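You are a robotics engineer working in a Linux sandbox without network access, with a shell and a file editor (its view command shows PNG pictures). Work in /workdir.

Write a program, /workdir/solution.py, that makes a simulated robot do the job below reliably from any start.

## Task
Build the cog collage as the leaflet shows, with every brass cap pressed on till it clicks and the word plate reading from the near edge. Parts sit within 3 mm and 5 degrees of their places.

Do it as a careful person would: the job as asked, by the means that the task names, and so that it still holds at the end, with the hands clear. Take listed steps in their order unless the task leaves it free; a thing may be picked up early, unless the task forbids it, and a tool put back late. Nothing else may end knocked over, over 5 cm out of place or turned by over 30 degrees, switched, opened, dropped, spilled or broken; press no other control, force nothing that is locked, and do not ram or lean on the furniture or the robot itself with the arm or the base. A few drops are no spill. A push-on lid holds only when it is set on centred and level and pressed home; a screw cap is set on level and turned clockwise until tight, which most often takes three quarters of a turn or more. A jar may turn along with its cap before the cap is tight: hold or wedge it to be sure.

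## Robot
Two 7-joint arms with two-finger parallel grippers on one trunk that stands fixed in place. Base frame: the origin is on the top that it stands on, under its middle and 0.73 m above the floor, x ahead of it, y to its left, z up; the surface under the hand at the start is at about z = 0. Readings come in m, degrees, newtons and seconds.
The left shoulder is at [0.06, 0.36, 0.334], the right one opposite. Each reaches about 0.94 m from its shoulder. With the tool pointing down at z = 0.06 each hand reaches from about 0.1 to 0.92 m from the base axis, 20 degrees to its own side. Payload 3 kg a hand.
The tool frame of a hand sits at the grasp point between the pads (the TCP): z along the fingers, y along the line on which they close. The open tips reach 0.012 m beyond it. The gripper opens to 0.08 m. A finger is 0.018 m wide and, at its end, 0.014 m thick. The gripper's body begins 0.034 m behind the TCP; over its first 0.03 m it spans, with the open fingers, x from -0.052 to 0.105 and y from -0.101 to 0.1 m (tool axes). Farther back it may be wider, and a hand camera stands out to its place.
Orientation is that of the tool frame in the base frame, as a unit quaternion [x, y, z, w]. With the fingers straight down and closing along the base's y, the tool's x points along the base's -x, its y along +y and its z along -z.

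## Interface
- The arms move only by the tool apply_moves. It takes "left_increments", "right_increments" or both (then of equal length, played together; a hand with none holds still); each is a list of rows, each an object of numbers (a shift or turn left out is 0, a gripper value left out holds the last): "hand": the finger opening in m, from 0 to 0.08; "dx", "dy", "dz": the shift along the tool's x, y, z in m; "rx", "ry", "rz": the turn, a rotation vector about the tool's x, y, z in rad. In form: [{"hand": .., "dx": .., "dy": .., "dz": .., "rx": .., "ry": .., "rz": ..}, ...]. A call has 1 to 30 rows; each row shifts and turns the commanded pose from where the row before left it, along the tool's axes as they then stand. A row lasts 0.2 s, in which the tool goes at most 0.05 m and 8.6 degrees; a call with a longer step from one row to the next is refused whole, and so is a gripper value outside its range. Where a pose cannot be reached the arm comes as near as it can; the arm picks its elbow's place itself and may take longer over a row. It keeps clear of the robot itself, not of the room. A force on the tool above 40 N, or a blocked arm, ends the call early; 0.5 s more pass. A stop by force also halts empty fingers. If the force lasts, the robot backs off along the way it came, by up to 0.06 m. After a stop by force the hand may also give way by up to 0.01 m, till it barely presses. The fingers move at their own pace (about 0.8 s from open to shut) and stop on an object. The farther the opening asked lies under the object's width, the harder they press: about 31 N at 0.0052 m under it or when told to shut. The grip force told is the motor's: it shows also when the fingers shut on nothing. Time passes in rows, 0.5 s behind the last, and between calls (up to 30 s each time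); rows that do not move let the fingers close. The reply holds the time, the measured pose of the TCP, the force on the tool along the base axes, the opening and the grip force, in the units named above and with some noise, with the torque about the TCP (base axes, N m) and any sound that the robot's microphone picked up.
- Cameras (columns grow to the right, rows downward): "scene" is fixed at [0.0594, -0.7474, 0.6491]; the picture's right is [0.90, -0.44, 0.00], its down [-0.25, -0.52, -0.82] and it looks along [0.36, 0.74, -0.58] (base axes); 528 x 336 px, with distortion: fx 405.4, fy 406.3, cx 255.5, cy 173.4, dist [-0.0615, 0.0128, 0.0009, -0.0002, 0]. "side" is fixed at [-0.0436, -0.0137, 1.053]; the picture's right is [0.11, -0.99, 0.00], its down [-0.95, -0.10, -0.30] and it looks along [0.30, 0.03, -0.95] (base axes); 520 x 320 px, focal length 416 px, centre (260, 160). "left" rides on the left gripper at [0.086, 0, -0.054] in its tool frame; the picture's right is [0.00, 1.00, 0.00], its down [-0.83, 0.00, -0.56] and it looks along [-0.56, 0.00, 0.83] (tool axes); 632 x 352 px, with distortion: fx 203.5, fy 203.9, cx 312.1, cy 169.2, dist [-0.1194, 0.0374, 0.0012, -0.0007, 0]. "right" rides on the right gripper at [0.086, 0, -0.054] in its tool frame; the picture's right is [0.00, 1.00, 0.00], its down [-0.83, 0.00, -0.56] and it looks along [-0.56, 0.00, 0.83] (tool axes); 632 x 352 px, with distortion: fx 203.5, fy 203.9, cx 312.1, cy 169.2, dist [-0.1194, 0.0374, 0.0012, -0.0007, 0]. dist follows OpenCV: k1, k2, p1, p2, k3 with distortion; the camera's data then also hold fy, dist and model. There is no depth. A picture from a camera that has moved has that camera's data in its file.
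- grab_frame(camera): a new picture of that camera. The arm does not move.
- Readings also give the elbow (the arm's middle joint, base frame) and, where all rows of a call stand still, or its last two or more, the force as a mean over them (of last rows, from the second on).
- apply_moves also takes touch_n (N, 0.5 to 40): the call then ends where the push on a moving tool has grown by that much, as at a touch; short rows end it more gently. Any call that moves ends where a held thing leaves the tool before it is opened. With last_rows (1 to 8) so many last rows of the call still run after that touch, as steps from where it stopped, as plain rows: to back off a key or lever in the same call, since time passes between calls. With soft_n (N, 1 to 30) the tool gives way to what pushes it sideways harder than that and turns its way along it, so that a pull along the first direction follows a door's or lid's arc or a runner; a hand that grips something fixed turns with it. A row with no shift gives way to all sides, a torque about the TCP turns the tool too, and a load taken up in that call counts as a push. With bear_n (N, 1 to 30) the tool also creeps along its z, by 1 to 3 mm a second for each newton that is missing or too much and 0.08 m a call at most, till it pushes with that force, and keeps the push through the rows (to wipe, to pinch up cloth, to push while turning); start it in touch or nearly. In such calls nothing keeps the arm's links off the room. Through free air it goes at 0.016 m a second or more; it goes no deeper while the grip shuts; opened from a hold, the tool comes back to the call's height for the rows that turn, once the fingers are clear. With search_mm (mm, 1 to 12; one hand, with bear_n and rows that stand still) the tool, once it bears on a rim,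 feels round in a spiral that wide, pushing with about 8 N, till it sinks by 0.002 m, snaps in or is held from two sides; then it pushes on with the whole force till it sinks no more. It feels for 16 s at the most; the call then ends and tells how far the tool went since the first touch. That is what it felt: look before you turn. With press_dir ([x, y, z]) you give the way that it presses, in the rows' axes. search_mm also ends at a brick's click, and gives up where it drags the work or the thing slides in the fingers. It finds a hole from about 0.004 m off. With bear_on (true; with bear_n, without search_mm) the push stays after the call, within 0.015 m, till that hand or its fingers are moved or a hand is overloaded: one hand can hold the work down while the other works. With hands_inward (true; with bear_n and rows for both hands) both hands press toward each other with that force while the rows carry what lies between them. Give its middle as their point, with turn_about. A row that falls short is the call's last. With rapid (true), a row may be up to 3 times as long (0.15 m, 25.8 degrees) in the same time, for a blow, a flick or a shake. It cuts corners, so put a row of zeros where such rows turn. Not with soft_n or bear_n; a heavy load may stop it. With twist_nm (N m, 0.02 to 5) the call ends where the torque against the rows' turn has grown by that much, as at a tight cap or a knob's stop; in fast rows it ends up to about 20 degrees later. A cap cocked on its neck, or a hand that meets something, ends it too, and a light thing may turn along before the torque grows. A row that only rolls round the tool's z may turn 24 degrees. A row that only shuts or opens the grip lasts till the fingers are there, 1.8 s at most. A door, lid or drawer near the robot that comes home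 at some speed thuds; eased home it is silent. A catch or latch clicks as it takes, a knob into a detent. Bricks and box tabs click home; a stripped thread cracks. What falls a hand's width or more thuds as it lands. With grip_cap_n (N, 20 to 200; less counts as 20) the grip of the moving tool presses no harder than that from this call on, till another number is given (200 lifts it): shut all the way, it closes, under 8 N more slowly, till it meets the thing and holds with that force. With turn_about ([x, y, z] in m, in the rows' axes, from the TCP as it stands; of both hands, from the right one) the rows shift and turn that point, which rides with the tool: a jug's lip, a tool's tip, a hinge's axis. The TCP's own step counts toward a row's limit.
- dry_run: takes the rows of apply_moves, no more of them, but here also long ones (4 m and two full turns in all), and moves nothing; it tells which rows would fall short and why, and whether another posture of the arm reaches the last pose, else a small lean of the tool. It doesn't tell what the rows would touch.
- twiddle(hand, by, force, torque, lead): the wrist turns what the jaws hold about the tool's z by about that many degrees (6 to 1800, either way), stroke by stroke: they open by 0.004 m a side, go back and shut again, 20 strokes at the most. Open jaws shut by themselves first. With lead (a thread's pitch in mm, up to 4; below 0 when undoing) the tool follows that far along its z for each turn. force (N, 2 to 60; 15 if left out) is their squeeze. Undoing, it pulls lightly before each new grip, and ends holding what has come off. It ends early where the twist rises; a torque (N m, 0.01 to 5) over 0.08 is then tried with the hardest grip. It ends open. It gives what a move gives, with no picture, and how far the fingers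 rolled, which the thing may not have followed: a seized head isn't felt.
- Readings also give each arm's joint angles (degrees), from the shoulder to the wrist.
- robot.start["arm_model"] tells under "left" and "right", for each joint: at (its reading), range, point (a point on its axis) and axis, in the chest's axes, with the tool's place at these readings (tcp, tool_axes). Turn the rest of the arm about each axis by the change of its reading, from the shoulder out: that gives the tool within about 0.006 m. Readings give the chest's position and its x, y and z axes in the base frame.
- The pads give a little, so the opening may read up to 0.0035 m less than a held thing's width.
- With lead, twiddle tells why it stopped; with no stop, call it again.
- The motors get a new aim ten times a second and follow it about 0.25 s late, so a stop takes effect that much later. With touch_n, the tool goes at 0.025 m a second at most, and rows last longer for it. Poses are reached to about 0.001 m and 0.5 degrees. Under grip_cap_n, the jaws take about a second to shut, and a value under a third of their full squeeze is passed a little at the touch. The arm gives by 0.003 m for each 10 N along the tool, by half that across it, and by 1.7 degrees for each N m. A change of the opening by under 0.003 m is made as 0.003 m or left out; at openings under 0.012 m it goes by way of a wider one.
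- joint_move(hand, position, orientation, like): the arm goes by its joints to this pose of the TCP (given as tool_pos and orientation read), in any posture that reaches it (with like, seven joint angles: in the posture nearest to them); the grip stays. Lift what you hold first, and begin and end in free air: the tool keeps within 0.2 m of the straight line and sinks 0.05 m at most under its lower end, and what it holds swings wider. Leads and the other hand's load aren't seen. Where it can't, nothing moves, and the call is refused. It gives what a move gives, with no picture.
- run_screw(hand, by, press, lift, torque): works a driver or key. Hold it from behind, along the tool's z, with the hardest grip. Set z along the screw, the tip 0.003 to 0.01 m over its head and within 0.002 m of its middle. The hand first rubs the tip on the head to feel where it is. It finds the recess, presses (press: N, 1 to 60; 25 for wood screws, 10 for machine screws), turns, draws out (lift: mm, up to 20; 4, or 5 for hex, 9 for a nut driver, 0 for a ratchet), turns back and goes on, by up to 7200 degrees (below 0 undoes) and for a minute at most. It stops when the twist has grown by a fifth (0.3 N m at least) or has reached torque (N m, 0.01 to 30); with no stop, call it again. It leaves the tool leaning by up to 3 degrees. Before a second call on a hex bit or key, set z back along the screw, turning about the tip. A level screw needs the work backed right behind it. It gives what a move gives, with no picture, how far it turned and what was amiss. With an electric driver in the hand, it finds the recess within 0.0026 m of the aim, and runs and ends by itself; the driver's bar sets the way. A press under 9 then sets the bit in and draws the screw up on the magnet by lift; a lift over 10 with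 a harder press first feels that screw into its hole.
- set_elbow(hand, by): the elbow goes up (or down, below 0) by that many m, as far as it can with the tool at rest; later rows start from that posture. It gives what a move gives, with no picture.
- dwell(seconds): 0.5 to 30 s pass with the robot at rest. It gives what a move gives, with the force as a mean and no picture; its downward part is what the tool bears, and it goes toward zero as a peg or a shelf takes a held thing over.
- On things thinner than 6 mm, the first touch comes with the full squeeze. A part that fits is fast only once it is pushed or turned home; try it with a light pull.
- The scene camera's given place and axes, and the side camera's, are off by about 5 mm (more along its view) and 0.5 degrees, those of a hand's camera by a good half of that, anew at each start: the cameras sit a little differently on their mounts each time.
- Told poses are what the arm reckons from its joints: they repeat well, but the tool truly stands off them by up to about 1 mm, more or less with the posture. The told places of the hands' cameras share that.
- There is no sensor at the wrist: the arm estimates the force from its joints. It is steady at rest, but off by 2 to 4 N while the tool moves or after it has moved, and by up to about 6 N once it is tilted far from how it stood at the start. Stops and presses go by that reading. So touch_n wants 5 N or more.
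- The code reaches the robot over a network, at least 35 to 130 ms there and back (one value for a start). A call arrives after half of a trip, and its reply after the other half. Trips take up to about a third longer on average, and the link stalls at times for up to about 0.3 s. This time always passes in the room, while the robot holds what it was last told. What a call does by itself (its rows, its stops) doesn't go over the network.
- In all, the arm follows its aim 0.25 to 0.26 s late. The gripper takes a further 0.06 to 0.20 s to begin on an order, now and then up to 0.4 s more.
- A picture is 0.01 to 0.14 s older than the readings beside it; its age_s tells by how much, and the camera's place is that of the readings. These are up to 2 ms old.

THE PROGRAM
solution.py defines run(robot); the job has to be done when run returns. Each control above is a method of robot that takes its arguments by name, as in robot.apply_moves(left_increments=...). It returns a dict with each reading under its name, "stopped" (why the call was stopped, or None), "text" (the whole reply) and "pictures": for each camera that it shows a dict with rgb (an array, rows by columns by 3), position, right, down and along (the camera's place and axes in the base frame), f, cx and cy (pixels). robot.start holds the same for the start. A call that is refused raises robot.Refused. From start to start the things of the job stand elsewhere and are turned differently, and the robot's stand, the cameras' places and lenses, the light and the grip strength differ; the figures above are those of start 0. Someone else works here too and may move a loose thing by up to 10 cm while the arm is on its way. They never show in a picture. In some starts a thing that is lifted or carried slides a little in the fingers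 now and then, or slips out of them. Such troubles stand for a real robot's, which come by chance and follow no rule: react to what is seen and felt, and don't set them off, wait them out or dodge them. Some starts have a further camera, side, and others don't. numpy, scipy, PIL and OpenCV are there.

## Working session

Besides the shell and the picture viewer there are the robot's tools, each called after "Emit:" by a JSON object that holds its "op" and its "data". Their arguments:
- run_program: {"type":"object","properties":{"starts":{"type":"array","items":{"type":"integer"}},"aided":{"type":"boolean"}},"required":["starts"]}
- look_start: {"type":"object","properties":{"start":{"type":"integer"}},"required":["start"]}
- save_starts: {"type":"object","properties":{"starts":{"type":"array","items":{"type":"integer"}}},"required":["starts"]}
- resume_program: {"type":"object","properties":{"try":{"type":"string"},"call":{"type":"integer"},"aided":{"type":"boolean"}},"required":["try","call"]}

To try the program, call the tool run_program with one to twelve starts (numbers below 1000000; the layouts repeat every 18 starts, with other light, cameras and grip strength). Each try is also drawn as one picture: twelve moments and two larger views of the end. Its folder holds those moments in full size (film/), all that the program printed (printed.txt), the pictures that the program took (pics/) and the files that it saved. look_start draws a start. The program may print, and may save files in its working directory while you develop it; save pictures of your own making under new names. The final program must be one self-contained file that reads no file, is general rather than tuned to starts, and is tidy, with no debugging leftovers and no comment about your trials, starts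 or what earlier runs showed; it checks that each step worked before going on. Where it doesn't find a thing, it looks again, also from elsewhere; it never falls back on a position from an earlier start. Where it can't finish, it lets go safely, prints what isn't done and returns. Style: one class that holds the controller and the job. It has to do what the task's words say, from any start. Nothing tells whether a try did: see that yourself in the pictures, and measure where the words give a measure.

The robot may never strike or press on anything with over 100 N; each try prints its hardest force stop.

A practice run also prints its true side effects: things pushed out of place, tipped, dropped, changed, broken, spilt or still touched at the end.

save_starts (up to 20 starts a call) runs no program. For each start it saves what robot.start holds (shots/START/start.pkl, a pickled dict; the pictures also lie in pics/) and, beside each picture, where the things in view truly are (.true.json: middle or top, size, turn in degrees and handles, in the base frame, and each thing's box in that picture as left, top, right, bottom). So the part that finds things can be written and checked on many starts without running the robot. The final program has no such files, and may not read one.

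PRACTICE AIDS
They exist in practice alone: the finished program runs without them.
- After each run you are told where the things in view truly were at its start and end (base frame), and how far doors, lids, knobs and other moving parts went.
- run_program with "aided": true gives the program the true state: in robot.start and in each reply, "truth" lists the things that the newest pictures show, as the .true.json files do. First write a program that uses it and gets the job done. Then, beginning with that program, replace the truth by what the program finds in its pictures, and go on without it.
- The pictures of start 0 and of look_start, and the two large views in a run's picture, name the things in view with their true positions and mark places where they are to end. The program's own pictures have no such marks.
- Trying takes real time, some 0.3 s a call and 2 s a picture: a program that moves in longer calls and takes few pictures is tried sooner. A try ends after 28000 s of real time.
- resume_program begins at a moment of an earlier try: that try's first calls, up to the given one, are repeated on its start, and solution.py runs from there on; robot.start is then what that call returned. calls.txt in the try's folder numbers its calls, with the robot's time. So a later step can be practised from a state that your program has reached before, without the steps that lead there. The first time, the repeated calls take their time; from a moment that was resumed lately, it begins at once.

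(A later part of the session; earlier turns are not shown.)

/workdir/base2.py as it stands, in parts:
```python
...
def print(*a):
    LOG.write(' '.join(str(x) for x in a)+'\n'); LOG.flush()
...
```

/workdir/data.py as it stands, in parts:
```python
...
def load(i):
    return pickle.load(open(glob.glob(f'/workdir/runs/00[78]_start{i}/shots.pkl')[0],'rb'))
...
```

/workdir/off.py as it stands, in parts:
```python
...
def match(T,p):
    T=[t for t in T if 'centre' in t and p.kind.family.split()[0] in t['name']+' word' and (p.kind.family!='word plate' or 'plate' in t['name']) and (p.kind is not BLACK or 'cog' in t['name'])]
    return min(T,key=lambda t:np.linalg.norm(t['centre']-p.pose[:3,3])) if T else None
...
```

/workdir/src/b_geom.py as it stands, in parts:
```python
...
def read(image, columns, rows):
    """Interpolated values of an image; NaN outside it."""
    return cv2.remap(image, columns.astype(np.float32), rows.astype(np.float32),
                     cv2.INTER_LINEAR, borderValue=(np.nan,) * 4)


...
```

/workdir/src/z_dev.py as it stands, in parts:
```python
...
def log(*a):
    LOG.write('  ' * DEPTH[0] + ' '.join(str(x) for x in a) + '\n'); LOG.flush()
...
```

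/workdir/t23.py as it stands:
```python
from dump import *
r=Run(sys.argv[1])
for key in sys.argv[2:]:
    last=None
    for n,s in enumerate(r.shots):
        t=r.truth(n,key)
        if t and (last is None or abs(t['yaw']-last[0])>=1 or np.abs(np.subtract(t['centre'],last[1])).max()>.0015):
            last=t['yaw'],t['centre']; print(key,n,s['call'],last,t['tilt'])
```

```bash
cd /workdir && sed -n 190,345p runs/021_start40/log.txt | cut -c1-220
```

```text
    #122 l 6  T(341.0 190.2 75.2|-164 -0 0) o79.8 F [1.3, 0.3, 1.5] q3,4 [13.2, 168.1] t 198.2  
    photo v33 
    sees black cog 0.57 TRUE black err[-0.7 -2.8 -8.1] tilt15 dyaw12
    #124 l 1  T(340.9 190.4 74.9|-164 -0 0) o28.0 F [1.2, 0.3, 1.5] q3,4 [13.2, 168.1] t 199.7  
    #125 l 1 {'touch_n': 8} T(341.4 189.8 52.0|-164 -0 0) o28.0 F [-0.9, -1.0, 1.2] q3,4 [7.5, 166.8] t 201.2  
    #126 l 8 {'touch_n': 6} T(341.6 189.9 39.5|-165 -0 -0) o28.0 F [0.3, -1.5, 2.0] q3,4 [3.6, 165.9] t 203.1 touch 
    #127 l 1  T(341.3 190.2 61.3|-165 -0 0) o28.0 F [0.6, -0.3, 1.6] q3,4 [11.7, 167.4] t 203.9  
  < take False  10.0s
< handle True  19.0s
> handle black cogP(341.3 190.2 17.9|yaw-90 tilt0) s1.0
  > inspect black cogP(341.3 190.2 17.9|yaw-90 tilt0) s1.0
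    #129 l 6  T(349.2 194.9 79.4|-150 -15 -0) o28.0 F [2.2, 2.5, 0.5] q3,4 [20.7, 161.3] t 205.9  
    #130 l 1  T(349.2 194.8 79.4|-150 -15 -0) o79.8 F [2.1, 2.5, 0.4] q3,4 [20.7, 161.3] t 207.2  
    photo v34 
    #133 l 19  T(356.3 180.8 77.7|-30 10 -0) o79.8 F [2.0, -0.1, -1.8] q3,4 [-1.1, 159.1] t 211.9  
    photo v35 
    > identify black cogP(341.3 190.2 17.9|yaw-90 tilt0) s1.0 [v34, v35]
    < identify black cogP(341.2 190.5 17.9|yaw145 tilt0) s0.55 l0.55 e[0.66 0.45] TRUE black err[-0.8 -2.5 -8.1] tilt14 dyaw31 0.3s
  < inspect True  7.0s
  > plan_fitting black cogP(341.2 190.5 17.9|yaw145 tilt0) s1.0 seat:black 
  < plan_fitting [T(341.2 190.5 29.9|-35 0 0) T(340.4 -48.1 42.5|-54 0 0)]  0.5s
  > take black cogP(341.2 190.5 17.9|yaw145 tilt0) s1.0 T(341.2 190.5 29.9|-35 0 0)
    #136 l 4  T(340.7 190.8 77.3|-35 0 0) o79.8 F [1.2, -1.1, 1.1] q3,4 [-0.7, 168.3] t 214.2  
    #137 l 1  T(341.0 190.8 74.4|-35 0 0) o79.8 F [1.1, -0.8, 0.9] q3,4 [-0.7, 168.1] t 215.0  
    photo v36 
    sees black cog 0.32 TRUE black err[-0.8 -2.5 -8.1] tilt14 dyaw31
    #139 l 1  T(340.9 190.9 74.4|-35 0 0) o28.0 F [1.2, -0.8, 0.9] q3,4 [-0.7, 168.1] t 216.5  
    #140 l 1 {'touch_n': 8} T(340.9 190.6 51.9|-35 0 0) o28.0 F [2.6, -0.9, 1.9] q3,4 [-0.3, 167.1] t 218.1  
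    #141 l 8 {'touch_n': 6} T(341.7 190.2 38.9|-35 0 0) o28.0 F [1.3, -1.5, 1.7] q3,4 [-0.2, 166.2] t 220.0 touch 
    #142 l 1  T(340.8 190.6 61.0|-35 0 0) o28.0 F [2.3, -0.9, -1.7] q3,4 [-0.5, 167.6] t 220.8  
  < take False  8.3s
< handle True  16.0s
> handle black cogP(341.2 190.5 17.9|yaw145 tilt0) s1.0
  > inspect black cogP(341.2 190.5 17.9|yaw145 tilt0) s1.0
    #144 l 4  T(356.6 181.6 77.3|-30 10 -0) o28.0 F [-0.9, 0.3, -0.5] q3,4 [-1.0, 158.9] t 222.3  
    #145 l 1  T(356.6 181.6 77.3|-30 10 -0) o80.1 F [-0.8, 0.3, -0.5] q3,4 [-0.9, 158.9] t 223.6  
    photo v37 
    #148 l 19  T(349.0 195.5 79.6|-150 -15 -0) o80.1 F [2.0, 1.9, 0.1] q3,4 [25.2, 161.5] t 228.3  
    photo v38 
    > identify black cogP(341.2 190.5 17.9|yaw145 tilt0) s1.0 [v37, v38]
    < identify black cogP(341.6 191.6 17.9|yaw-158 tilt0) s0.54 l0.54 e[0.42 0.66] TRUE black err[-0.4 -1.4 -8.1] tilt14 dyaw16 0.6s
  < inspect True  6.0s
  > plan_fitting black cogP(341.6 191.6 17.9|yaw-158 tilt0) s1.0 seat:black 
  < plan_fitting [T(341.6 191.6 29.9|-143 -0 0) T(340.4 -48.1 42.5|-147 0 0)]  1.1s
  > take black cogP(341.6 191.6 17.9|yaw-158 tilt0) s1.0 T(341.6 191.6 29.9|-143 -0 0)
    #151 l 6  T(341.5 192.0 74.8|-143 0 0) o80.1 F [2.3, 0.3, -0.2] q3,4 [20.6, 168.1] t 232.0  
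    photo v39 
    sees black cog 0.64 TRUE black err[-0.4 -1.4 -8.1] tilt14 dyaw16
    #153 l 1  T(341.5 191.5 74.8|-143 0 0) o27.4 F [1.7, -0.1, -0.7] q3,4 [20.6, 168.0] t 233.4  
    #154 l 1 {'touch_n': 8} T(342.0 190.8 51.7|-143 0 0) o27.4 F [-0.4, 0.6, 0.4] q3,4 [11.7, 166.3] t 234.9  
    #155 l 1  T(342.0 190.8 51.7|-143 -0 0) o27.4 F [-0.4, 0.2, 0.6] q3,4 [11.8, 166.3] t 235.7  
    #156 l 1  T(341.0 192.4 51.6|-143 0 -0) o27.4 F [-0.8, 0.5, 0.6] q3,4 [11.6, 166.8] t 236.5  
    #157 l 1  T(342.2 192.0 51.9|-143 0 -0) o27.4 F [-1.3, 0.9, 0.1] q3,4 [11.7, 166.6] t 237.3  
    #158 l 8 {'touch_n': 6} T(341.1 191.6 42.0|-143 0 -0) o27.2 F [1.4, -1.2, 1.9] q3,4 [6.5, 165.9] t 239.0 touch 
    #159 l 1  T(341.2 191.4 63.8|-143 0 -0) o27.4 F [0.8, 0.8, -0.5] q3,4 [19.2, 167.6] t 239.8  
  < take False  9.7s
< handle True  17.8s
> handle black cogP(341.6 191.6 17.9|yaw-158 tilt0) s1.0
  > inspect black cogP(341.6 191.6 17.9|yaw-158 tilt0) s1.0
    #161 l 6  T(350.6 195.7 79.4|-150 -15 0) o27.4 F [-0.6, -0.1, -0.5] q3,4 [32.9, 161.1] t 241.8  
    #162 l 1  T(350.1 195.8 79.4|-150 -15 0) o80.1 F [0.0, 0.4, -1.0] q3,4 [32.9, 161.2] t 243.3  
    photo v40 
    #165 l 19  T(357.2 182.1 78.1|-30 10 -0) o80.1 F [0.9, 0.9, 0.6] q3,4 [8.0, 158.8] t 248.2  
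    photo v41 
    > identify black cogP(341.6 191.6 17.9|yaw-158 tilt0) s1.0 [v40, v41]
    < identify black cogP(337.7 191.9 21.9|yaw-154 tilt12) s0.54 l0.54 e[0.79 0.4 ] TRUE black err[-3.3 -2.1 -4.1] tilt14 dyaw20 0.7s
  < inspect True  7.0s
  > plan_fitting black cogP(337.7 191.9 21.9|yaw-154 tilt12) s1.0 seat:black 
  < plan_fitting [T(337.4 193.0 36.4|-20 8 4) T(342.5 -49.2 44.8|-27 20 -0)]  1.2s
  > take black cogP(337.7 191.9 21.9|yaw-154 tilt12) s1.0 T(337.4 193.0 36.4|-20 8 4)
    #168 l 4  T(337.3 194.3 80.9|-20 8 4) o80.1 F [2.7, 1.1, 2.2] q3,4 [9.4, 164.4] t 251.7  
    photo v42 
    sees black cog 0.37 TRUE black err[-3.3 -2.1 -4.1] tilt14 dyaw20
    #170 l 1  T(337.4 194.1 80.8|-20 8 4) o27.4 F [2.8, 1.1, 2.2] q3,4 [9.3, 164.3] t 253.1  
    #171 l 1 {'touch_n': 8} T(337.9 194.2 59.0|-20 8 4) o27.4 F [1.3, 0.7, 1.8] q3,4 [9.4, 163.6] t 254.6  
    #172 l 8 {'touch_n': 6} T(337.6 192.7 38.4|-20 8 4) o27.2 F [0.3, 1.1, 1.8] q3,4 [9.6, 162.5] t 257.1 touch 
    #173 l 1  T(337.5 192.7 39.4|-20 8 4) o27.4 F [-0.2, 0.2, 0.7] q3,4 [9.6, 162.6] t 257.9  
    #174 l 1  T(337.5 192.8 39.3|-20 8 4) o18.5 F [-0.1, 0.1, 0.6] q3,4 [9.6, 162.6] t 258.8  
    #175 l 2  T(337.4 194.4 58.1|-20 8 4) o18.5 F [1.3, -0.3, 0.2] q3,4 [9.5, 163.6] t 259.8  
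  < take True  10.5s
  > fit_on seat:black T(342.5 -49.2 44.8|-27 20 -0)
    #176 l 10  T(342.9 -49.9 101.8|-27 20 0) o18.5 F [-0.1, 3.2, 0.0] q3,4 [17.1, 124.2] t 262.5  
    #177 l 2  T(343.3 -49.8 74.6|-27 20 -0) o18.5 F [-0.5, 1.8, 1.4] q3,4 [16.3, 123.6] t 263.5  
    #178 l 10 {'touch_n': 6} T(343.4 -49.8 65.3|-27 20 -0) o18.2 F [0.2, 1.4, -1.2] q3,4 [16.1, 123.4] t 265.3 touch 
    #179 l 5 {'bear_n': 8, 'search_mm': 4} T(340.8 -48.7 54.6|-27 20 -0) o18.2 F [-0.5, 1.0, 1.8] q3,4 [16.0, 123.8] t 271.2 sank ['the left tool went since the first touch: [-0.0038, 0.0014, -0.01]']
    #180 l 1  T(342.0 -49.4 73.9|-27 20 -0) o18.2 F [-0.6, 1.3, -4.7] q3,4 [16.5, 123.9] t 272.0  
    #181 l 1  T(342.8 -49.4 73.9|-27 20 -0) o18.2 F [-1.8, 1.6, -4.0] q3,4 [16.5, 123.7] t 272.8  
    #182 l 1  T(343.6 -49.5 75.2|-27 20 -0) o18.2 F [-1.5, 1.4, -4.8] q3,4 [16.5, 123.6] t 273.6  
    #183 l 10 {'touch_n': 6} T(343.5 -49.8 57.7|-27 20 0) o18.2 F [0.7, 1.7, -0.6] q3,4 [16.1, 123.3] t 275.8 touch 
    #184 l 5 {'bear_n': 8, 'search_mm': 7} T(342.8 -49.4 47.8|-27 19 1) o18.2 F [-1.2, 1.6, 1.3] q3,4 [16.1, 124.1] t 280.8 sank ['the left tool went since the first touch: [-0.0007, 0.0006, -0.0088]']
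  < fit_on True  42.0s
  #185 l 1  T(342.8 -49.4 47.7|-27 19 1) o24.1 F [-1.0, 1.5, 0.9] q3,4 [16.1, 124.1] t 282.0  
  #186 l 1  T(342.4 -49.3 69.4|-27 19 1) o24.1 F [-0.5, 0.8, -1.8] q3,4 [16.7, 124.8] t 282.8  
  > confirm seat:black T(342.5 -49.2 44.8|-27 20 -0)
    > find_on_board black cog
      #187 l 7  T(387.7 59.7 110.9|0 30 -0) o24.1 F [0.4, 2.5, -0.8] q3,4 [12.6, 130.2] t 285.0  
      #188 l 1  T(387.8 59.6 111.0|0 30 -0) o79.8 F [0.4, 2.6, -0.9] q3,4 [12.6, 130.3] t 286.3  
      photo v43 
      #190 l 8  T(339.0 -10.5 136.8|0 2 -0) o79.8 F [1.0, -0.7, -0.2] q3,4 [15.4, 143.7] t 288.7  
      photo v44 
      #192 l 8  T(388.3 -80.5 114.5|-0 30 -0) o79.8 F [1.1, 2.4, -1.8] q3,4 [18.0, 110.6] t 291.1  
      #193 l 1  T(388.5 -79.7 110.3|0 30 -0) o79.8 F [0.6, 0.9, 0.7] q3,4 [17.9, 110.9] t 291.9  
      photo v45 
      > spot_fallen black cog [v43, v44, v45]
        > identify black cogP(343.4 -50.9 28.9|yaw0 tilt0) s0.88 [v43, v44, v45]
        < identify black cogP(344.3 -50.1 32.7|yaw-100 tilt3) s0.82 l0.82 e[0.96 0.98 0.68] TRUE black err[ 1.3 -0.1 -1.3] tilt1 dyaw-0 0.9s
      < spot_fallen black cogP(344.3 -50.1 32.7|yaw-100 tilt3) s0.82 l0.82 e[0.96 0.98 0.68] TRUE black err[ 1.3 -0.1 -1.3] tilt1 dyaw-0 1.4s
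    < find_on_board black cogP(344.3 -50.1 32.7|yaw-100 tilt3) s0.82 l0.82 e[0.96 0.98 0.68]  8.5s
    > straighten seat:black T(342.5 -49.2 44.8|-27 20 -0) -10.4554
      #196 l 6  T(341.8 -48.9 94.7|-27 20 -0) o79.8 F [-0.5, 1.1, 0.0] q3,4 [19.2, 124.3] t 295.4  
      #197 l 1  T(342.3 -49.2 90.0|-27 20 -0) o79.8 F [-1.6, 1.0, 0.9] q3,4 [19.1, 124.1] t 296.2  
      #198 l 1  T(342.3 -49.1 90.0|-27 20 -0) o27.4 F [-1.5, 1.0, 1.0] q3,4 [19.1, 124.1] t 297.6  
      #199 l 1 {'touch_n': 8} T(342.5 -49.1 67.0|-27 20 0) o27.4 F [-0.9, 2.0, 2.0] q3,4 [18.6, 124.0] t 299.1  
      #200 l 8 {'touch_n': 6} T(342.1 -49.9 47.2|-27 20 0) o27.4 F [-2.7, 3.4, 0.6] q3,4 [18.0, 123.4] t 301.7 touch 
      #201 l 1  T(342.2 -49.5 48.4|-27 20 0) o27.4 F [-2.4, 2.4, -1.3] q3,4 [18.0, 123.5] t 302.4  
      #202 l 1  T(342.3 -49.6 48.6|-27 20 0) o18.2 F [-1.3, 2.5, -0.6] q3,4 [17.9, 123.4] t 303.6  
      #203 l 2  T(342.7 -49.0 48.6|-16 20 -0) o18.2 F [0.6, 1.1, 0.4] q3,4 [17.7, 124.7] t 304.6  
      #204 l 1  T(342.7 -49.0 48.5|-16 20 -0) o24.4 F [1.0, 1.3, 0.3] q3,4 [17.6, 124.7] t 306.1  
      #205 l 1  T(342.2 -48.7 70.8|-16 20 -0) o24.4 F [-0.7, 2.2, -1.1] q3,4 [18.3, 125.4] t 307.2  
    < straighten T(342.7 -48.8 44.8|-16 20 0)  15.9s
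    > find_on_board black cog
      #206 l 7  T(388.8 59.8 111.0|0 30 -0) o24.4 F [-1.5, 0.8, -0.5] q3,4 [15.0, 130.3] t 309.3  
      #207 l 1  T(388.7 59.6 110.7|0 30 -0) o80.1 F [-1.5, 0.8, -0.6] q3,4 [15.0, 130.2] t 310.8  
      photo v46 
      #209 l 8  T(337.9 -9.5 137.2|-0 2 -0) o80.1 F [1.5, -2.1, 0.3] q3,4 [17.9, 144.0] t 313.2  
      photo v47 
      #211 l 8  T(388.1 -79.2 114.1|0 30 -0) o80.1 F [-0.7, 6.3, -0.6] q3,4 [20.1, 111.0] t 315.6  
      #212 l 1  T(388.4 -80.5 110.7|0 30 -0) o80.1 F [0.4, 5.0, 0.5] q3,4 [20.0, 110.9] t 316.4  
      photo v48 
      > spot_fallen black cog [v46, v47, v48]
        > identify black cogP(343.4 -50.9 28.9|yaw0 tilt0) s0.86 [v46, v47, v48]
        < identify black cogP(344.8 -50.0 32.9|yaw-162 tilt3) s0.82 l0.82 e[0.96 0.98 0.68] TRUE black err[ 1.8 -1.  -1.1] tilt1 dyaw0 1.3s
      < spot_fallen black cogP(344.8 -50.0 32.9|yaw-162 tilt3) s0.82 l0.82 e[0.96 0.98 0.68] TRUE black err[ 1.8 -1.  -1.1] tilt1 dyaw0 1.7s
    < find_on_board black cogP(344.8 -50.0 32.9|yaw-162 tilt3) s0.82 l0.82 e[0.96 0.98 0.68]  11.2s
  < confirm None  35.6s
< handle True  99.1s
#214 l 26  T(398.1 620.8 317.5|35 0 0) o80.1 F [1.7, -1.4, -0.2] q3,4 [-18.9, 142.0] t 323.9  
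#215 l 1  T(401.0 620.0 320.4|35 0 0) o80.1 F [-0.5, -1.7, -0.8] q3,4 [-18.6, 141.4] t 324.7  
> handle brown cogP(410.6 -224.8 17.9|yaw0 tilt0) s0.83
  #216 r 23  T(387.6 -79.7 119.2|-0 30 0) o80.1 F [-1.1, -4.5, 0.3] q3,4 [7.5, 132.6] t 330.1  
  #217 r 1  T(388.6 -80.7 110.9|0 30 0) o80.1 F [-2.0, -2.7, 0.1] q3,4 [7.5, 132.2] t 330.9  
  photo v49 
  #219 r 8  T(337.9 -10.2 136.8|-0 2 0) o80.1 F [-1.1, -1.7, 0.7] q3,4 [11.8, 146.7] t 333.4  
  photo v50 
  #221 r 8  T(388.2 60.3 115.7|0 30 -0) o80.1 F [-4.5, -2.3, -2.1] q3,4 [11.7, 114.0] t 335.8  
  #222 r 1  T(388.4 60.0 109.5|-0 30 0) o80.1 F [-2.8, -1.4, -0.2] q3,4 [11.6, 113.8] t 336.6  
  photo v51 
  > inspect brown cogP(410.6 -224.8 17.9|yaw0 tilt0) s0.83
    #225 r 10  T(412.9 -225.9 83.7|-15 -4 -0) o80.1 F [-0.9, 0.9, 1.0] q3,4 [-8.9, 161.7] t 339.6  
    #226 r 1  T(414.1 -225.6 80.1|-15 -4 -0) o80.1 F [-2.5, 0.1, 1.0] q3,4 [-8.8, 161.4] t 340.4  
    photo v52 
    #229 r 19  T(409.9 -221.8 80.1|105 -4 0) o80.1 F [-0.8, 0.3, -1.2] q3,4 [26.4, 160.2] t 345.2  
    photo v53 
    > identify brown cogP(410.6 -224.8 17.9|yaw0 tilt0) s0.83 [v52, v53]
    < identify brown cogP(410.9 -225.1 17.9|yaw30 tilt0) s0.95 l0.95 e[0.95 0.95] TRUE brown err[ 0.9 -0.1 -0.1] tilt0 dyaw0 0.6s
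  < inspect True  7.8s
```

```bash
cd /workdir && OMP_NUM_THREADS=1 python t23.py 021_start40 blue brown black gold 2>&1 | cut -c1-200 | head -80; ls runs/021_start40
```

```text
blue 0 4 (170.0, [0.388, 0.231, 0.018]) 0
blue 22 79 (118.0, [0.294, -0.094, 0.03]) 0
blue 43 189 (119.0, [0.298, -0.097, 0.035]) 1
blue 64 292 (121.0, [0.304, -0.098, 0.035]) 1
blue 91 550 (122.0, [0.311, -0.096, 0.035]) 1
blue 120 728 (121.0, [0.309, -0.097, 0.035]) 1
blue 123 757 (122.0, [0.312, -0.099, 0.035]) 1
brown 0 4 (-90.0, [0.41, -0.225, 0.018]) 0
brown 55 249 (-31.0, [0.332, 0.06, 0.032]) 1
brown 64 292 (-29.0, [0.334, 0.06, 0.032]) 1
brown 91 550 (-28.0, [0.338, 0.062, 0.032]) 1
brown 120 728 (-29.0, [0.338, 0.061, 0.032]) 1
brown 123 757 (-28.0, [0.339, 0.059, 0.032]) 1
brown 141 931 (-28.0, [0.339, 0.061, 0.032]) 1
black 0 4 (-114.0, [0.219, 0.197, 0.018]) 0
black 19 58 (-113.0, [0.219, 0.197, 0.018]) 0
black 22 79 (-114.0, [0.219, 0.197, 0.018]) 0
black 31 117 (-102.0, [0.342, 0.193, 0.026]) 15
black 43 189 (-100.0, [0.343, -0.05, 0.034]) 1
black 46 208 (-90.0, [0.343, -0.049, 0.034]) 1
black 64 292 (-88.0, [0.348, -0.049, 0.034]) 1
black 70 349 (-83.0, [0.348, -0.049, 0.034]) 1
black 76 405 (-77.0, [0.348, -0.05, 0.034]) 1
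black 82 463 (-72.0, [0.348, -0.05, 0.034]) 1
black 88 520 (-61.0, [0.348, -0.05, 0.034]) 1
black 91 550 (-61.0, [0.353, -0.047, 0.034]) 1
black 100 636 (-60.0, [0.353, -0.048, 0.034]) 1
black 120 728 (-62.0, [0.353, -0.048, 0.034]) 1
black 123 757 (-61.0, [0.354, -0.05, 0.034]) 1
black 126 788 (-38.0, [0.355, -0.05, 0.034]) 1
black 132 846 (-34.0, [0.354, -0.049, 0.034]) 1
black 141 931 (-33.0, [0.354, -0.049, 0.034]) 1
gold 0 4 (-3.0, [0.439, 0.163, 0.018]) 0
gold 19 58 (-6.0, [0.374, 0.18, 0.018]) 0
gold 43 189 (-5.0, [0.375, 0.179, 0.018]) 0
gold 91 550 (-5.0, [0.379, 0.182, 0.018]) 0
calls.txt
dump.pkl
film
film.png
log.txt
pics
printed.txt
solution.py
```

```bash
cd /workdir && cat > t24.py <<'E'
import glob,re,sys
for f in sorted(glob.glob('runs/0[12]*_start*/log.txt')):
    L=open(f).read().split('\n')
    i=0
    while i<len(L):
        m=re.match(r'\s*> fit_on seat:(\S+(?: pin)?) T\(\S+ \S+ (\S+)\|(.*?)\)',L[i])
        if m:
            kind=[re.search(r'> take (.*?)P\(',l) for l in L[:i][::-1]]; kind=[k for k in kind if k][0][1]
            z=float(m[2]); j=i+1; ev=[]
            while j<len(L) and '< fit_on' not in L[j]:
                mm=re.search(r'T\(\S+ \S+ (\S+)\|.*?o(\S+) F \[(.*?)\]',L[j])
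                if mm:
                    tag='S' if 'search_mm' in L[j] else 'B' if 'bear_n' in L[j] else 'd' if 'touch_n' in L[j] else None
                    if tag: ev.append('%s%.1f'%(tag,float(mm[1])-z)); last=tag
                    elif ev and not ev[-1].startswith('u'): ev.append('u(%s)'%mm[3].split(',')[2].strip())
                j+=1
            if sum(e[0]=='d' for e in ev)>1 or (j<len(L) and 'False' in L[j] and ev): print(f.split('/')[1],kind,m[1],m[3],' '.join(ev),L[j].split()[2] if j<len(L) else '')
            i=j
        i+=1
E
python t24.py | grep -v 021_start40.*spacer | cut -c1-200
```

```text
010_start7 cap blue 15 0 0 d-0.6 B-0.6 S-0.4 u(-5.3) d3.8 B-0.4 S-0.5 u(-4.3) d4.4 B4.2 S-0.6 False
010_start7 cap brown -150 0 0 d-0.7 B-19.2 S-27.3 u(0.6) d-0.2 B-18.1 S-27.4 u(0.0) d-0.7 B-20.8 S-27.5 False
010_start7 cap blue -15 0 0 d-2.0 B-12.3 S-14.0 u(-2.6) d-1.7 B-13.9 S-13.6 u(-1.0) d-1.9 B-13.9 S-13.9 False
010_start7 cap brown -150 0 0 d-1.5 B-16.3 S-29.4 u(-0.2) d-1.3 B-24.3 S-29.3 u(-1.2) d-2.0 B-28.0 S-29.2 False
010_start7 cap blue -15 0 0 d-0.5 B-16.0 S-26.9 u(-1.5) d-0.9 B-22.0 S-27.1 u(-1.5) d-0.8 B-24.2 S-27.1 False
010_start7 cap brown -150 0 0 d-1.1 B-16.5 S-29.1 u(-0.1) d-1.6 B-23.5 S-29.1 u(0.8) d-1.4 B-20.7 S-29.1 False
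010_start7 cap brown -150 0 0 d-1.9 B-15.7 S-27.4 u(-0.5) d-1.3 B-17.4 S-27.3 u(0.0) d-1.1 B-27.3 S-27.4 False
010_start7 cap brown -150 0 0 d-1.2 B-19.2 S-27.2 u(0.9) d-0.7 B-23.7 S-27.0 u(-0.4) d-0.7 B-24.8 S-27.2 False
010_start7 cap brown -150 0 0 d-0.8 B-20.0 S-27.3 u(-0.6) d-1.6 B-24.8 S-27.1 u(-0.5) d-1.6 B-20.0 S-27.2 False
010_start7 cap brown -150 0 0 d-0.4 B-18.3 S-26.9 u(-0.5) d-1.1 B-22.1 S-27.3 u(-0.2) d-0.8 B-27.2 S-27.3 False
010_start7 cap brown -150 0 0 d-1.0 B-18.7 S-27.2 u(-0.3) d-0.9 B-24.5 S-27.2 u(-0.2) d-1.1 B-26.9 S-27.2 False
010_start7 cap brown -150 0 0 d-1.0 B-18.3 S-27.1 u(-0.2) d-0.7 B-22.9 S-27.1 u(-0.8) d-0.5 B-27.2 S-27.2 False
010_start7 cap brown -150 0 0 d-0.4 B-18.5 S-27.3 u(0.2) d-0.3 B-24.8 S-27.2 u(0.3) d-0.2 B-22.2 S-27.0 False
010_start7 cap brown -150 0 0 d-1.0 B-16.5 S-27.2 u(0.6) d-1.0 B-17.5 S-27.2 u(-0.4) d-1.1 B-20.1 S-27.3 False
010_start7 cap brown -150 0 0 d-1.1 B-14.6 S-27.0 u(0.4) d-0.5 B-20.8 S-27.1 u(-0.7) d-1.3 B-19.3 S-27.4 False
010_start7 cap brown -150 0 0 d-1.2 B-19.1 S-27.1 u(-0.5) d-0.8 B-19.7 S-27.4 u(-0.6) d-1.4 B-27.3 S-27.3 False
010_start7 cap brown -150 0 0 d-1.2 B-13.8 S-27.2 u(-0.2) d-1.0 B-17.3 S-27.2 u(-1.2) d-0.8 B-26.6 S-27.1 False
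010_start7 cap brown -150 0 0 d-1.6 B-17.1 S-27.3 u(0.2) d-1.6 B-18.5 S-27.1 u(-0.4) d-1.3 B-27.2 S-27.1 False
010_start7 cap brown -150 0 0 d-0.1 B-18.8 S-28.7 u(-0.3) d-1.5 B-24.9 S-29.0 u(-0.8) d-1.7 B-29.1 S-28.8 False
018_start19 short spacer gold 15 0 -0 d10.7 S10.5 u(0.5) d10.6 S10.3 False
018_start19 short spacer gold 115 -0 -1 d10.5 S9.8 u(-0.5) d9.9 S9.9 False
018_start19 short spacer gold 108 -0 -1 d10.2 S9.6 u(0.5) d9.6 S9.1 False
018_start19 short spacer gold 114 1 0 d10.6 S9.6 u(0.2) d9.7 S9.8 False
018_start19 short spacer gold 0 0 0 d10.0 S9.5 u(1.0) d9.4 S9.3 False
018_start19 short spacer gold 114 -0 0 d10.0 S9.9 u(1.1) d29.4 S9.4 False
018_start19 short spacer gold 112 0 -1 d10.2 S10.2 u(1.4) d10.2 S9.8 False
020_start47 red cog red 90 20 0 d24.9 S10.1 u(-1.3) False
021_start40 black cog black -27 20 -0 d20.5 S9.8 u(-4.7) d12.9 S3.0 True
```

```bash
cd /workdir && grep -n "> handle\|< handle\|< fit_on\|find_on_board\|spot_fallen\|confirm\|look_again\|put_down\|< take" runs/021_start47/log.txt | sed -n '/cap/,$p' | cut -c1-200 | head -90
```

```text
639:> handle capP(391.4 -436.5 17.8|yaw0 tilt0) s0.97
668:  < take True  6.7s
674:  < fit_on True  13.0s
677:  > confirm seat:gold T(358.3 -193.7 62.9|150 0 0)
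678:  < confirm None  0.0s
679:< handle True  45.9s
681:> handle capP(359.5 -468.6 17.8|yaw0 tilt0) s0.97
711:  < take True  6.9s
717:  < fit_on True  9.8s
720:  > confirm seat:blue T(296.5 -193.7 55.1|180 -18 0)
721:  < confirm None  0.0s
722:< handle True  39.3s
726:> handle capP(497.5 -476.4 17.8|yaw0 tilt0) s0.96
755:  < take True  7.8s
761:  < fit_on True  16.2s
764:  > confirm seat:black T(340.8 -147.5 52.5|158 -3 -3)
765:  < confirm None  0.0s
766:< handle True  48.3s
770:> handle capP(160.9 209.3 7.0|yaw0 tilt0) s0.99
801:  < take True  5.9s
802:  > put_down T(270.3 99.5 28.1|-30 45 -0)
808:  < put_down None  7.8s
809:< handle True  41.3s
810:> handle capP(266.2 102.1 18.2|yaw8 tilt0) s1.0
832:  < take True  6.6s
838:  < fit_on True  11.2s
842:  > confirm seat:brown T(331.7 -37.5 51.5|-150 0 0)
843:  < confirm None  0.0s
844:< handle True  33.4s
845:> handle capP(258.7 343.3 7.0|yaw0 tilt0) s0.93
876:  < take True  6.0s
877:  > put_down T(380.7 212.8 28.3|-30 38 -0)
883:  < put_down None  8.0s
884:< handle True  39.3s
885:> handle capP(377.3 215.2 17.7|yaw-22 tilt0) s1.0
907:  < take True  6.5s
910:  < fit_on False  1.7s
911:  > put_down
914:  < put_down None  2.7s
915:< handle True  23.0s
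916:> handle capP(385.2 139.1 52.4|yaw-8 tilt1) s2.0
918:    > find_on_board cap
927:      > spot_fallen cap [v140, v141, v142]
930:      < spot_fallen capP(330.8 -38.6 45.7|yaw-112 tilt62) s0.32 l0.15 e[0.43 0.33 0.36] TRUE brass err[-1.2 -0.6  0.7] tilt0 dyaw-0 2.6s
931:    < find_on_board capP(330.8 -38.6 45.7|yaw-112 tilt62) s0.32 l0.15 e[0.43 0.33 0.36]  9.8s
942:  < take True  11.0s
943:  > put_down T(331.5 91.3 27.0|-120 -32 0)
948:  < put_down None  22.3s
949:< handle True  51.7s
953:> handle capP(329.5 87.9 47.3|yaw-104 tilt0) s1.0
984:  < take True  9.8s
987:  < fit_on False  9.2s
988:  > put_down
1008:    self.put_down()
1013:  File "solution.py", line 1302, in put_down
```

```bash
cd /workdir && sed -n '760,775p;838,850p;883,935p' runs/021_start47/log.txt | cut -c1-200; grep -n -A22 "> fit_on seat:red T" runs/020_start47/log.txt | sed -n '20,60p' | cut -c1-200
```

```text
    #509 r 5 {'bear_n': 12} T(340.4 -147.3 52.0|159 -3 -3) o14.0 F [-1.8, -0.4, 10.3] q3,4 [49.1, 157.9] t 828.3  ['heard: snap']
  < fit_on True  16.2s
  #510 r 1  T(339.4 -146.9 51.7|159 -3 -3) o20.0 F [0.2, 1.0, 0.4] q3,4 [49.1, 158.0] t 830.4  
  #511 r 1  T(338.4 -147.0 71.8|159 -3 -3) o20.0 F [0.7, 0.3, -1.8] q3,4 [60.4, 160.0] t 831.4  
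  > confirm seat:black T(340.8 -147.5 52.5|158 -3 -3)
  < confirm None  0.0s
< handle True  48.3s
#512 r 28  T(398.0 -619.7 319.2|-35 0 -0) o20.0 F [-0.6, -0.1, 0.6] q3,4 [120.0, 139.4] t 837.7  
#513 r 1  T(400.8 -620.9 320.3|-35 -0 -0) o20.0 F [-1.5, 0.9, 0.4] q3,4 [119.7, 138.9] t 838.5  
#514 JOINT [-38.6, -20.0, 1.0, 141.7, 0.5, 58.1, -3.1] 
> handle capP(160.9 209.3 7.0|yaw0 tilt0) s0.99
  #515 l 25  T(387.3 -39.3 118.4|-0 30 -0) o79.9 F [-3.1, 0.6, -1.5] q3,4 [6.4, 116.9] t 848.5  
  #516 l 1  T(387.5 -39.8 109.6|0 30 0) o79.9 F [-2.1, 0.5, -1.4] q3,4 [6.5, 117.4] t 849.3  
  photo v122 
  #518 l 7  T(338.0 -109.1 137.2|0 2 -0) o79.9 F [-0.7, 0.3, -0.8] q3,4 [3.8, 127.5] t 851.5  
  photo v123 
  < fit_on True  11.2s
  #563 l 1  T(331.8 -37.3 51.8|-150 -0 0) o20.2 F [-1.4, 0.5, -0.6] q3,4 [20.6, 138.8] t 918.4  
  #564 l 1  T(331.1 -37.0 68.7|-150 -0 0) o20.2 F [-0.4, 1.1, -0.4] q3,4 [22.9, 139.7] t 919.2  
  #565 l 1  T(332.3 -37.8 74.2|-150 -0 0) o20.2 F [-0.7, 0.2, -0.3] q3,4 [23.6, 139.6] t 920.0  
  > confirm seat:brown T(331.7 -37.5 51.5|-150 0 0)
  < confirm None  0.0s
< handle True  33.4s
> handle capP(258.7 343.3 7.0|yaw0 tilt0) s0.93
  #566 l 23  T(387.9 -39.9 111.0|-0 30 0) o20.2 F [-1.1, 0.6, -2.0] q3,4 [6.7, 117.0] t 925.4  
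  #567 l 1  T(387.6 -40.3 111.0|-0 30 0) o79.9 F [-1.7, 0.6, -2.2] q3,4 [6.8, 117.0] t 926.9  
  photo v131 
  #569 l 7  T(337.4 -110.4 137.0|-0 2 0) o79.9 F [-1.7, 0.8, -0.6] q3,4 [4.1, 127.6] t 929.2  
  photo v132 
  < put_down None  8.0s
< handle True  39.3s
> handle capP(377.3 215.2 17.7|yaw-22 tilt0) s1.0
  > inspect capP(377.3 215.2 17.7|yaw-22 tilt0) s1.0
    #595 l 21  T(373.9 214.8 79.4|-166 -4 -0) o20.0 F [0.0, 0.7, -0.9] q3,4 [27.6, 163.5] t 970.8  
    #596 l 1  T(374.5 214.5 79.4|-165 -4 0) o79.6 F [-0.6, 0.6, -1.0] q3,4 [27.5, 163.3] t 972.3  
    photo v137 
    #599 l 23  T(395.0 210.2 77.8|-15 10 -0) o79.6 F [0.2, 1.5, -1.0] q3,4 [7.0, 155.2] t 977.9  
    photo v138 
    > identify capP(377.3 215.2 17.7|yaw-22 tilt0) s1.0 [v137, v138]
    < identify capP(377.8 215.4 17.8|yaw0 tilt0) s0.84 l0.19 e[0.87 0.81] TRUE brass err[-0.2  0.4 -0.2] tilt0 dyaw0 1.6s
  < inspect True  9.4s
  > plan_fitting capP(377.8 215.4 17.8|yaw0 tilt0) s1.0 seat:red 
  < plan_fitting [T(377.8 215.4 25.2|-15 0 0) T(307.9 -91.5 71.5|-45 0 0)]  1.7s
  > take capP(377.8 215.4 17.8|yaw0 tilt0) s1.0 T(377.8 215.4 25.2|-15 0 0)
    #602 l 4  T(378.1 215.4 74.4|-15 0 0) o79.6 F [0.2, 0.2, 0.0] q3,4 [6.4, 164.4] t 982.8  
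    #603 l 1  T(378.1 215.3 69.6|-15 0 0) o79.6 F [0.1, 0.2, 0.5] q3,4 [6.0, 164.2] t 983.6  
    photo v139 
    sees cap 0.83 TRUE brass err[-0.2  0.4 -0.2] tilt0 dyaw0
    #605 l 1  T(378.2 215.3 69.7|-15 0 0) o22.0 F [0.2, 0.4, 0.7] q3,4 [6.0, 164.2] t 985.2  
    #606 l 1 {'touch_n': 8} T(377.3 215.4 47.6|-15 0 0) o22.0 F [-0.9, 1.0, -0.8] q3,4 [3.5, 163.3] t 986.7  
    #607 l 8 {'touch_n': 6} T(377.5 215.7 25.0|-15 -0 -0) o22.0 F [0.4, 0.6, -0.5] q3,4 [0.5, 162.1] t 989.0  
    #608 l 1  T(377.4 215.7 24.9|-15 -0 -0) o14.4 F [0.3, 0.5, -0.4] q3,4 [0.5, 162.1] t 989.9  
    #609 l 2  T(377.7 215.4 47.0|-15 0 0) o14.4 F [-0.2, 1.3, -1.0] q3,4 [3.3, 163.2] t 990.9  
  < take True  6.5s
  > fit_on seat:red T(307.9 -91.5 71.5|-45 0 0)
    #610 l 13  T(384.8 139.2 59.5|-23 0 -0) o0.0 F [-1.4, 0.2, -1.3] q3,4 [7.1, 156.1] t 992.6 STOP stopped in row 5 (left hand): the held thing left the tool; the commanded pose is now the measured o
  < fit_on False  1.7s
  > put_down
    #611 l 1  T(384.7 139.2 59.4|-23 0 -0) o14.0 F [-1.2, 0.7, -0.7] q3,4 [7.1, 156.1] t 994.7  
    #612 l 1  T(384.1 138.9 81.1|-23 0 -0) o14.0 F [-0.5, 1.3, -1.5] q3,4 [9.3, 157.0] t 995.5  
  < put_down None  2.7s
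< handle True  23.0s
> handle capP(385.2 139.1 52.4|yaw-8 tilt1) s2.0
  > inspect capP(385.2 139.1 52.4|yaw-8 tilt1) s2.0
    > find_on_board cap
      #613 l 9  T(388.6 -39.4 110.9|-0 30 0) o14.0 F [-1.0, 0.8, -1.4] q3,4 [16.9, 117.3] t 998.2  
      #614 l 1  T(388.7 -39.5 110.9|-0 30 0) o79.9 F [-1.1, 0.8, -1.5] q3,4 [16.9, 117.4] t 999.6  
      photo v140 
      #616 l 7  T(338.3 -109.0 137.1|-0 2 0) o79.9 F [-0.2, 0.7, -0.4] q3,4 [13.7, 127.6] t 1001.9  
      photo v141 
      #618 l 7  T(387.5 -180.5 116.1|0 30 -0) o79.9 F [-1.2, 0.6, -1.4] q3,4 [19.5, 91.2] t 1004.2  
      #619 l 1  T(388.2 -179.2 110.0|0 30 -0) o79.9 F [-1.9, -0.8, -0.5] q3,4 [19.3, 91.5] t 1005.0  
      photo v142 
      > spot_fallen cap [v140, v141, v142]
        > identify capP(333.1 -34.6 28.8|yaw0 tilt0) s0.42 [v140, v141, v142]
        < identify capP(330.8 -38.6 45.7|yaw-112 tilt62) s0.32 l0.15 e[0.43 0.33 0.36] TRUE brass err[-1.2 -0.6  0.7] tilt0 dyaw-0 2.2s
      < spot_fallen capP(330.8 -38.6 45.7|yaw-112 tilt62) s0.32 l0.15 e[0.43 0.33 0.36] TRUE brass err[-1.2 -0.6  0.7] tilt0 dyaw-0 2.6s
    < find_on_board capP(330.8 -38.6 45.7|yaw-112 tilt62) s0.32 l0.15 e[0.43 0.33 0.36]  9.8s
  < inspect True  9.8s
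  > plan_shifting capP(330.8 -38.6 45.7|yaw-112 tilt62) s2.0 
  < plan_shifting [T(328.1 -40.7 53.2|-142 30 0) T(331.5 91.3 27.0|-120 -32 0)]  7.3s
  > take capP(330.8 -38.6 45.7|yaw-112 tilt62) s2.0 T(328.1 -40.7 53.2|-142 30 0)
358-      > spot_fallen tall spacer [v69, v70, v71]
359-        > identify tall spacerP(311.2 -96.7 17.4|yaw0 tilt0) s0.65 [v69, v70, v71]
360-        < identify tall spacerP(308.8 -91.5 33.4|yaw0 tilt0) s0.46 l0.11 e[0.6  0.45 0.32] TRUE tall err[0.8 0.5 0.4] tilt0 dyaw0 1.7s
361-      < spot_fallen tall spacerP(308.8 -91.5 33.4|yaw0 tilt0) s0.46 l0.11 e[0.6  0.45 0.32] TRUE tall err[0.8 0.5 0.4] tilt0 dyaw0 2.2s
--
665:  > fit_on seat:red T(308.2 -89.5 64.8|90 20 0)
666-    #451 r 21  T(308.8 -88.9 98.0|90 20 -0) o18.4 F [-0.6, -1.9, -0.7] q3,4 [54.2, 149.9] t 690.9  
667-    #452 r 1  T(308.5 -89.4 90.9|90 20 -0) o18.4 F [-0.3, 0.0, 0.7] q3,4 [52.9, 149.7] t 691.7  
668-    photo v122 held TRUE red err[0.5 0.1 0.8] tilt1 dyaw0
669-    #454 r 10 {'touch_n': 6} T(308.1 -89.5 89.7|90 20 -0) o0.0 F [-0.6, 1.1, 1.2] q3,4 [52.6, 149.7] t 692.5 STOP stopped in row 1 (right hand): the held thing left the tool; the commanded pose is
670-    photo v123 held TRUE red err[ 0.1 -0.  25.6] tilt0 dyaw12
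671-    #456 r 5 {'bear_n': 8, 'search_mm': 4} T(311.7 -83.0 74.9|89 20 -0) o0.0 F [-0.5, -1.8, 1.8] q3,4 [48.7, 147.4] t 705.5 STOP stopped in row 5 (right hand): the force on the tool passed its lim
672-    #457 r 1  T(308.5 -89.8 91.7|90 20 -0) o0.0 F [0.4, -0.3, -1.3] q3,4 [52.4, 150.0] t 706.3  
673-  < fit_on False  79.8s
674-  > put_down
675-    #458 r 1  T(308.4 -89.7 91.7|90 20 -0) o20.0 F [0.6, -0.7, -1.4] q3,4 [52.4, 150.0] t 709.0  
676-    #459 r 1  T(309.0 -90.4 114.1|90 20 -0) o20.0 F [-1.7, -0.3, -1.0] q3,4 [56.2, 150.9] t 709.8  
677-  < put_down None  4.1s
678-< handle True  121.3s
679-#460 r 29  T(399.2 -619.9 321.4|-35 -0 -0) o20.0 F [1.2, -0.1, -0.2] q3,4 [12.0, 141.9] t 716.3  
680-> handle red cogP(308.5 -92.3 77.6|yaw-90 tilt0) s2.0
681-  > inspect red cogP(308.5 -92.3 77.6|yaw-90 tilt0) s2.0
682-    > find_on_board red cog
683-      #461 r 20  T(387.9 -179.4 122.1|-0 30 0) o20.0 F [-0.4, 0.2, 1.1] q3,4 [44.8, 141.9] t 721.2  
684-      #462 r 1  T(387.8 -180.0 111.0|-0 30 -0) o20.0 F [-0.1, -1.4, 1.7] q3,4 [43.9, 142.0] t 722.0  
685-      #463 r 1  T(387.9 -180.0 111.1|-0 30 -0) o79.6 F [-0.1, -1.3, 1.8] q3,4 [43.9, 142.0] t 723.4  
686-      photo v124 
687-      #465 r 8  T(337.7 -110.1 137.5|-0 2 0) o79.6 F [0.7, 0.0, -0.7] q3,4 [55.8, 159.4] t 725.9  
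--
708:  > fit_on seat:red T(308.2 -91.9 62.4|15 0 0)
709-    #477 r 4  T(308.3 -92.3 92.0|15 -0 0) o18.5 F [0.1, -0.6, -0.6] q3,4 [57.0, 161.9] t 741.6  
710-    #478 r 1  T(308.3 -92.1 88.6|15 0 -0) o18.5 F [-1.5, 0.6, -0.9] q3,4 [55.7, 161.7] t 742.4  
711-    photo v127 held TRUE red err[ 0.2 -0.1 -0.1] tilt1 dyaw1
712-    #480 r 10 {'touch_n': 6} T(308.9 -92.1 61.8|15 0 -0) o18.5 F [0.0, 0.7, 0.6] q3,4 [40.2, 158.9] t 745.5 touch 
713-    photo v128 held TRUE red err[ 0.8 -0.1  0.1] tilt0 dyaw1
714-  < fit_on True  15.2s
715-  #482 r 1  T(308.3 -91.8 61.8|16 -0 0) o24.7 F [-0.4, -0.4, 0.2] q3,4 [39.4, 158.8] t 746.6  
716-  #483 r 1  T(307.1 -91.6 83.6|16 -1 0) o24.7 F [1.8, 0.1, -0.8] q3,4 [51.9, 161.2] t 747.4  
717-  > confirm seat:red T(308.2 -91.9 62.4|15 0 0)
718-    > find_on_board red cog
719-      #484 r 10  T(388.0 -179.2 110.5|0 30 0) o24.7 F [-0.6, 1.5, 0.0] q3,4 [53.9, 141.7] t 750.1  
```

```bash
cd /workdir && cat dump.py | head -50; cat > t25.py <<'E'
import pickle,cv2,numpy as np
d=pickle.load(open('runs/021_start47/dump.pkl','rb'))
S=d['shots']
rows=[]
for a,b in ((131,140),(132,141),(133,142)):
    A=cv2.imdecode(S[a]['pic']['rgb'],1); B=cv2.imdecode(S[b]['pic']['rgb'],1)
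    rows.append(np.hstack([A,B]))
cv2.imwrite('/tmp/o.png',np.vstack(rows)[...,::-1])
E
python t25.py
```

```text
import glob,pickle,time,sys,os
exec(''.join(open(f).read() for f in sorted(glob.glob('/workdir/src/[a-y]_*.py'))))
np.set_printoptions(suppress=True,linewidth=220,precision=2); warnings.simplefilter('ignore')
KINDS={k.name:k for k in (BLUE,BLACK,BROWN,GOLD,TEAL,RED,SHORT,TALL,CAP,PLATE)}
class Fake:
    def __init__(s,read): s.start=read
    def grab_frame(s,camera): return {'pictures':{camera:s.pic}}
class Run:
    def __init__(s,name):
        d=pickle.load(open(f'/workdir/runs/{name}/dump.pkl','rb')); s.shots=d['shots']; s.events=d['events']
        j=s.j=CogCollage(Fake(s.shots[0]['read']))
        j.board,j.mount,j.bare,j.mat,j.grey,j.frame=d['setup']; j.map_terrain()
        s.log=open(f'/workdir/runs/{name}/log.txt').read().split('\n')
    def rgb(s,n): return cv2.imdecode(s.shots[n]['pic']['rgb'],1)
    def view(s,n):
        sh=s.shots[n]; j=s.j; j.state=sh['read']; j.hand=sh['cam']; j.robot.pic=dict(sh['pic'],rgb=s.rgb(n))
        for seat,d in zip([x for st in j.steps for x in st],sh['done']): seat.done=d
        v=j.photo(); v.n=n; return v
    def truth(s,n,key,near=None):
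        T=[t for t in s.shots[n]['truth'] or [] if 'centre' in t and key in t['name']]
        if near is not None: T.sort(key=lambda t:np.linalg.norm(t['centre']-near))
        return T[0] if T else None
    def before(s,pattern):
        out=[]
        for a,b in zip(s.log,s.log[1:]):
            if pattern in b and 'photo v' in a: out.append(int(a.split('photo v')[1].split()[0]))
        return out
def crop(r,v,middle,rad,size=200,kind=None):
    t=np.linspace(-rad,rad,size); sight=middle-v.camera[:3,3]; across=unit(np.cross(v.camera[:3,1],sight))
    fr=pose(v.camera[:3,3],np.stack([across,np.cross(unit(sight),across),unit(sight)],1))
    P=carry(fr,grid(t,t,np.linalg.norm(sight))).transpose(1,0,2)
    im=cv2.remap(r.rgb(v.n),*[np.float32(a) for a in project(v,P)],cv2.INTER_LINEAR)
    if kind is None: return im
    look=r.j.appearance(v,P); like=likeness(kind,look)
    if not kind.tint: like=np.maximum(like*(kind is PLATE),np.clip(-look.light/0.6,-0.5,2)*look.new)
    L=np.uint8(np.nan_to_num(np.clip(like*120+10,0,255)))[...,None].repeat(3,2); L[np.isnan(like)]=(0,0,120)
    return np.vstack([im,L])
def save(ims,cols,name='/workdir/v/a.png'):
    ims=list(ims)+[0*ims[0]]*(-len(ims)%cols)
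    cv2.imwrite(name,np.vstack([np.hstack(ims[i:i+cols]) for i in range(0,len(ims),cols)])[...,::-1])
def tpose(t): return pose(t['centre'],turn('ZY',t['yaw'],t['tilt']))
def fallen(r,k):
    e=r.events[k]; V=[]
    for n,b in zip(e[2],e[3]):
        vb=r.view(b); v=r.view(n); v.colour-=lighting(v.colour-vb.colour); v.before=vb; V.append(v)
    return KINDS[e[1]],V
def newthing(r,k):
    e=r.events[k]; key={'cap':'cap','word plate':'plate'}.get(e[1],e[1].replace(' spacer',' cog spacer'))
    old=[t for n in e[3] for t in r.shots[n]['truth'] or [] if 'centre' in t]
    if 'spacer' in key: key='spacer'
```

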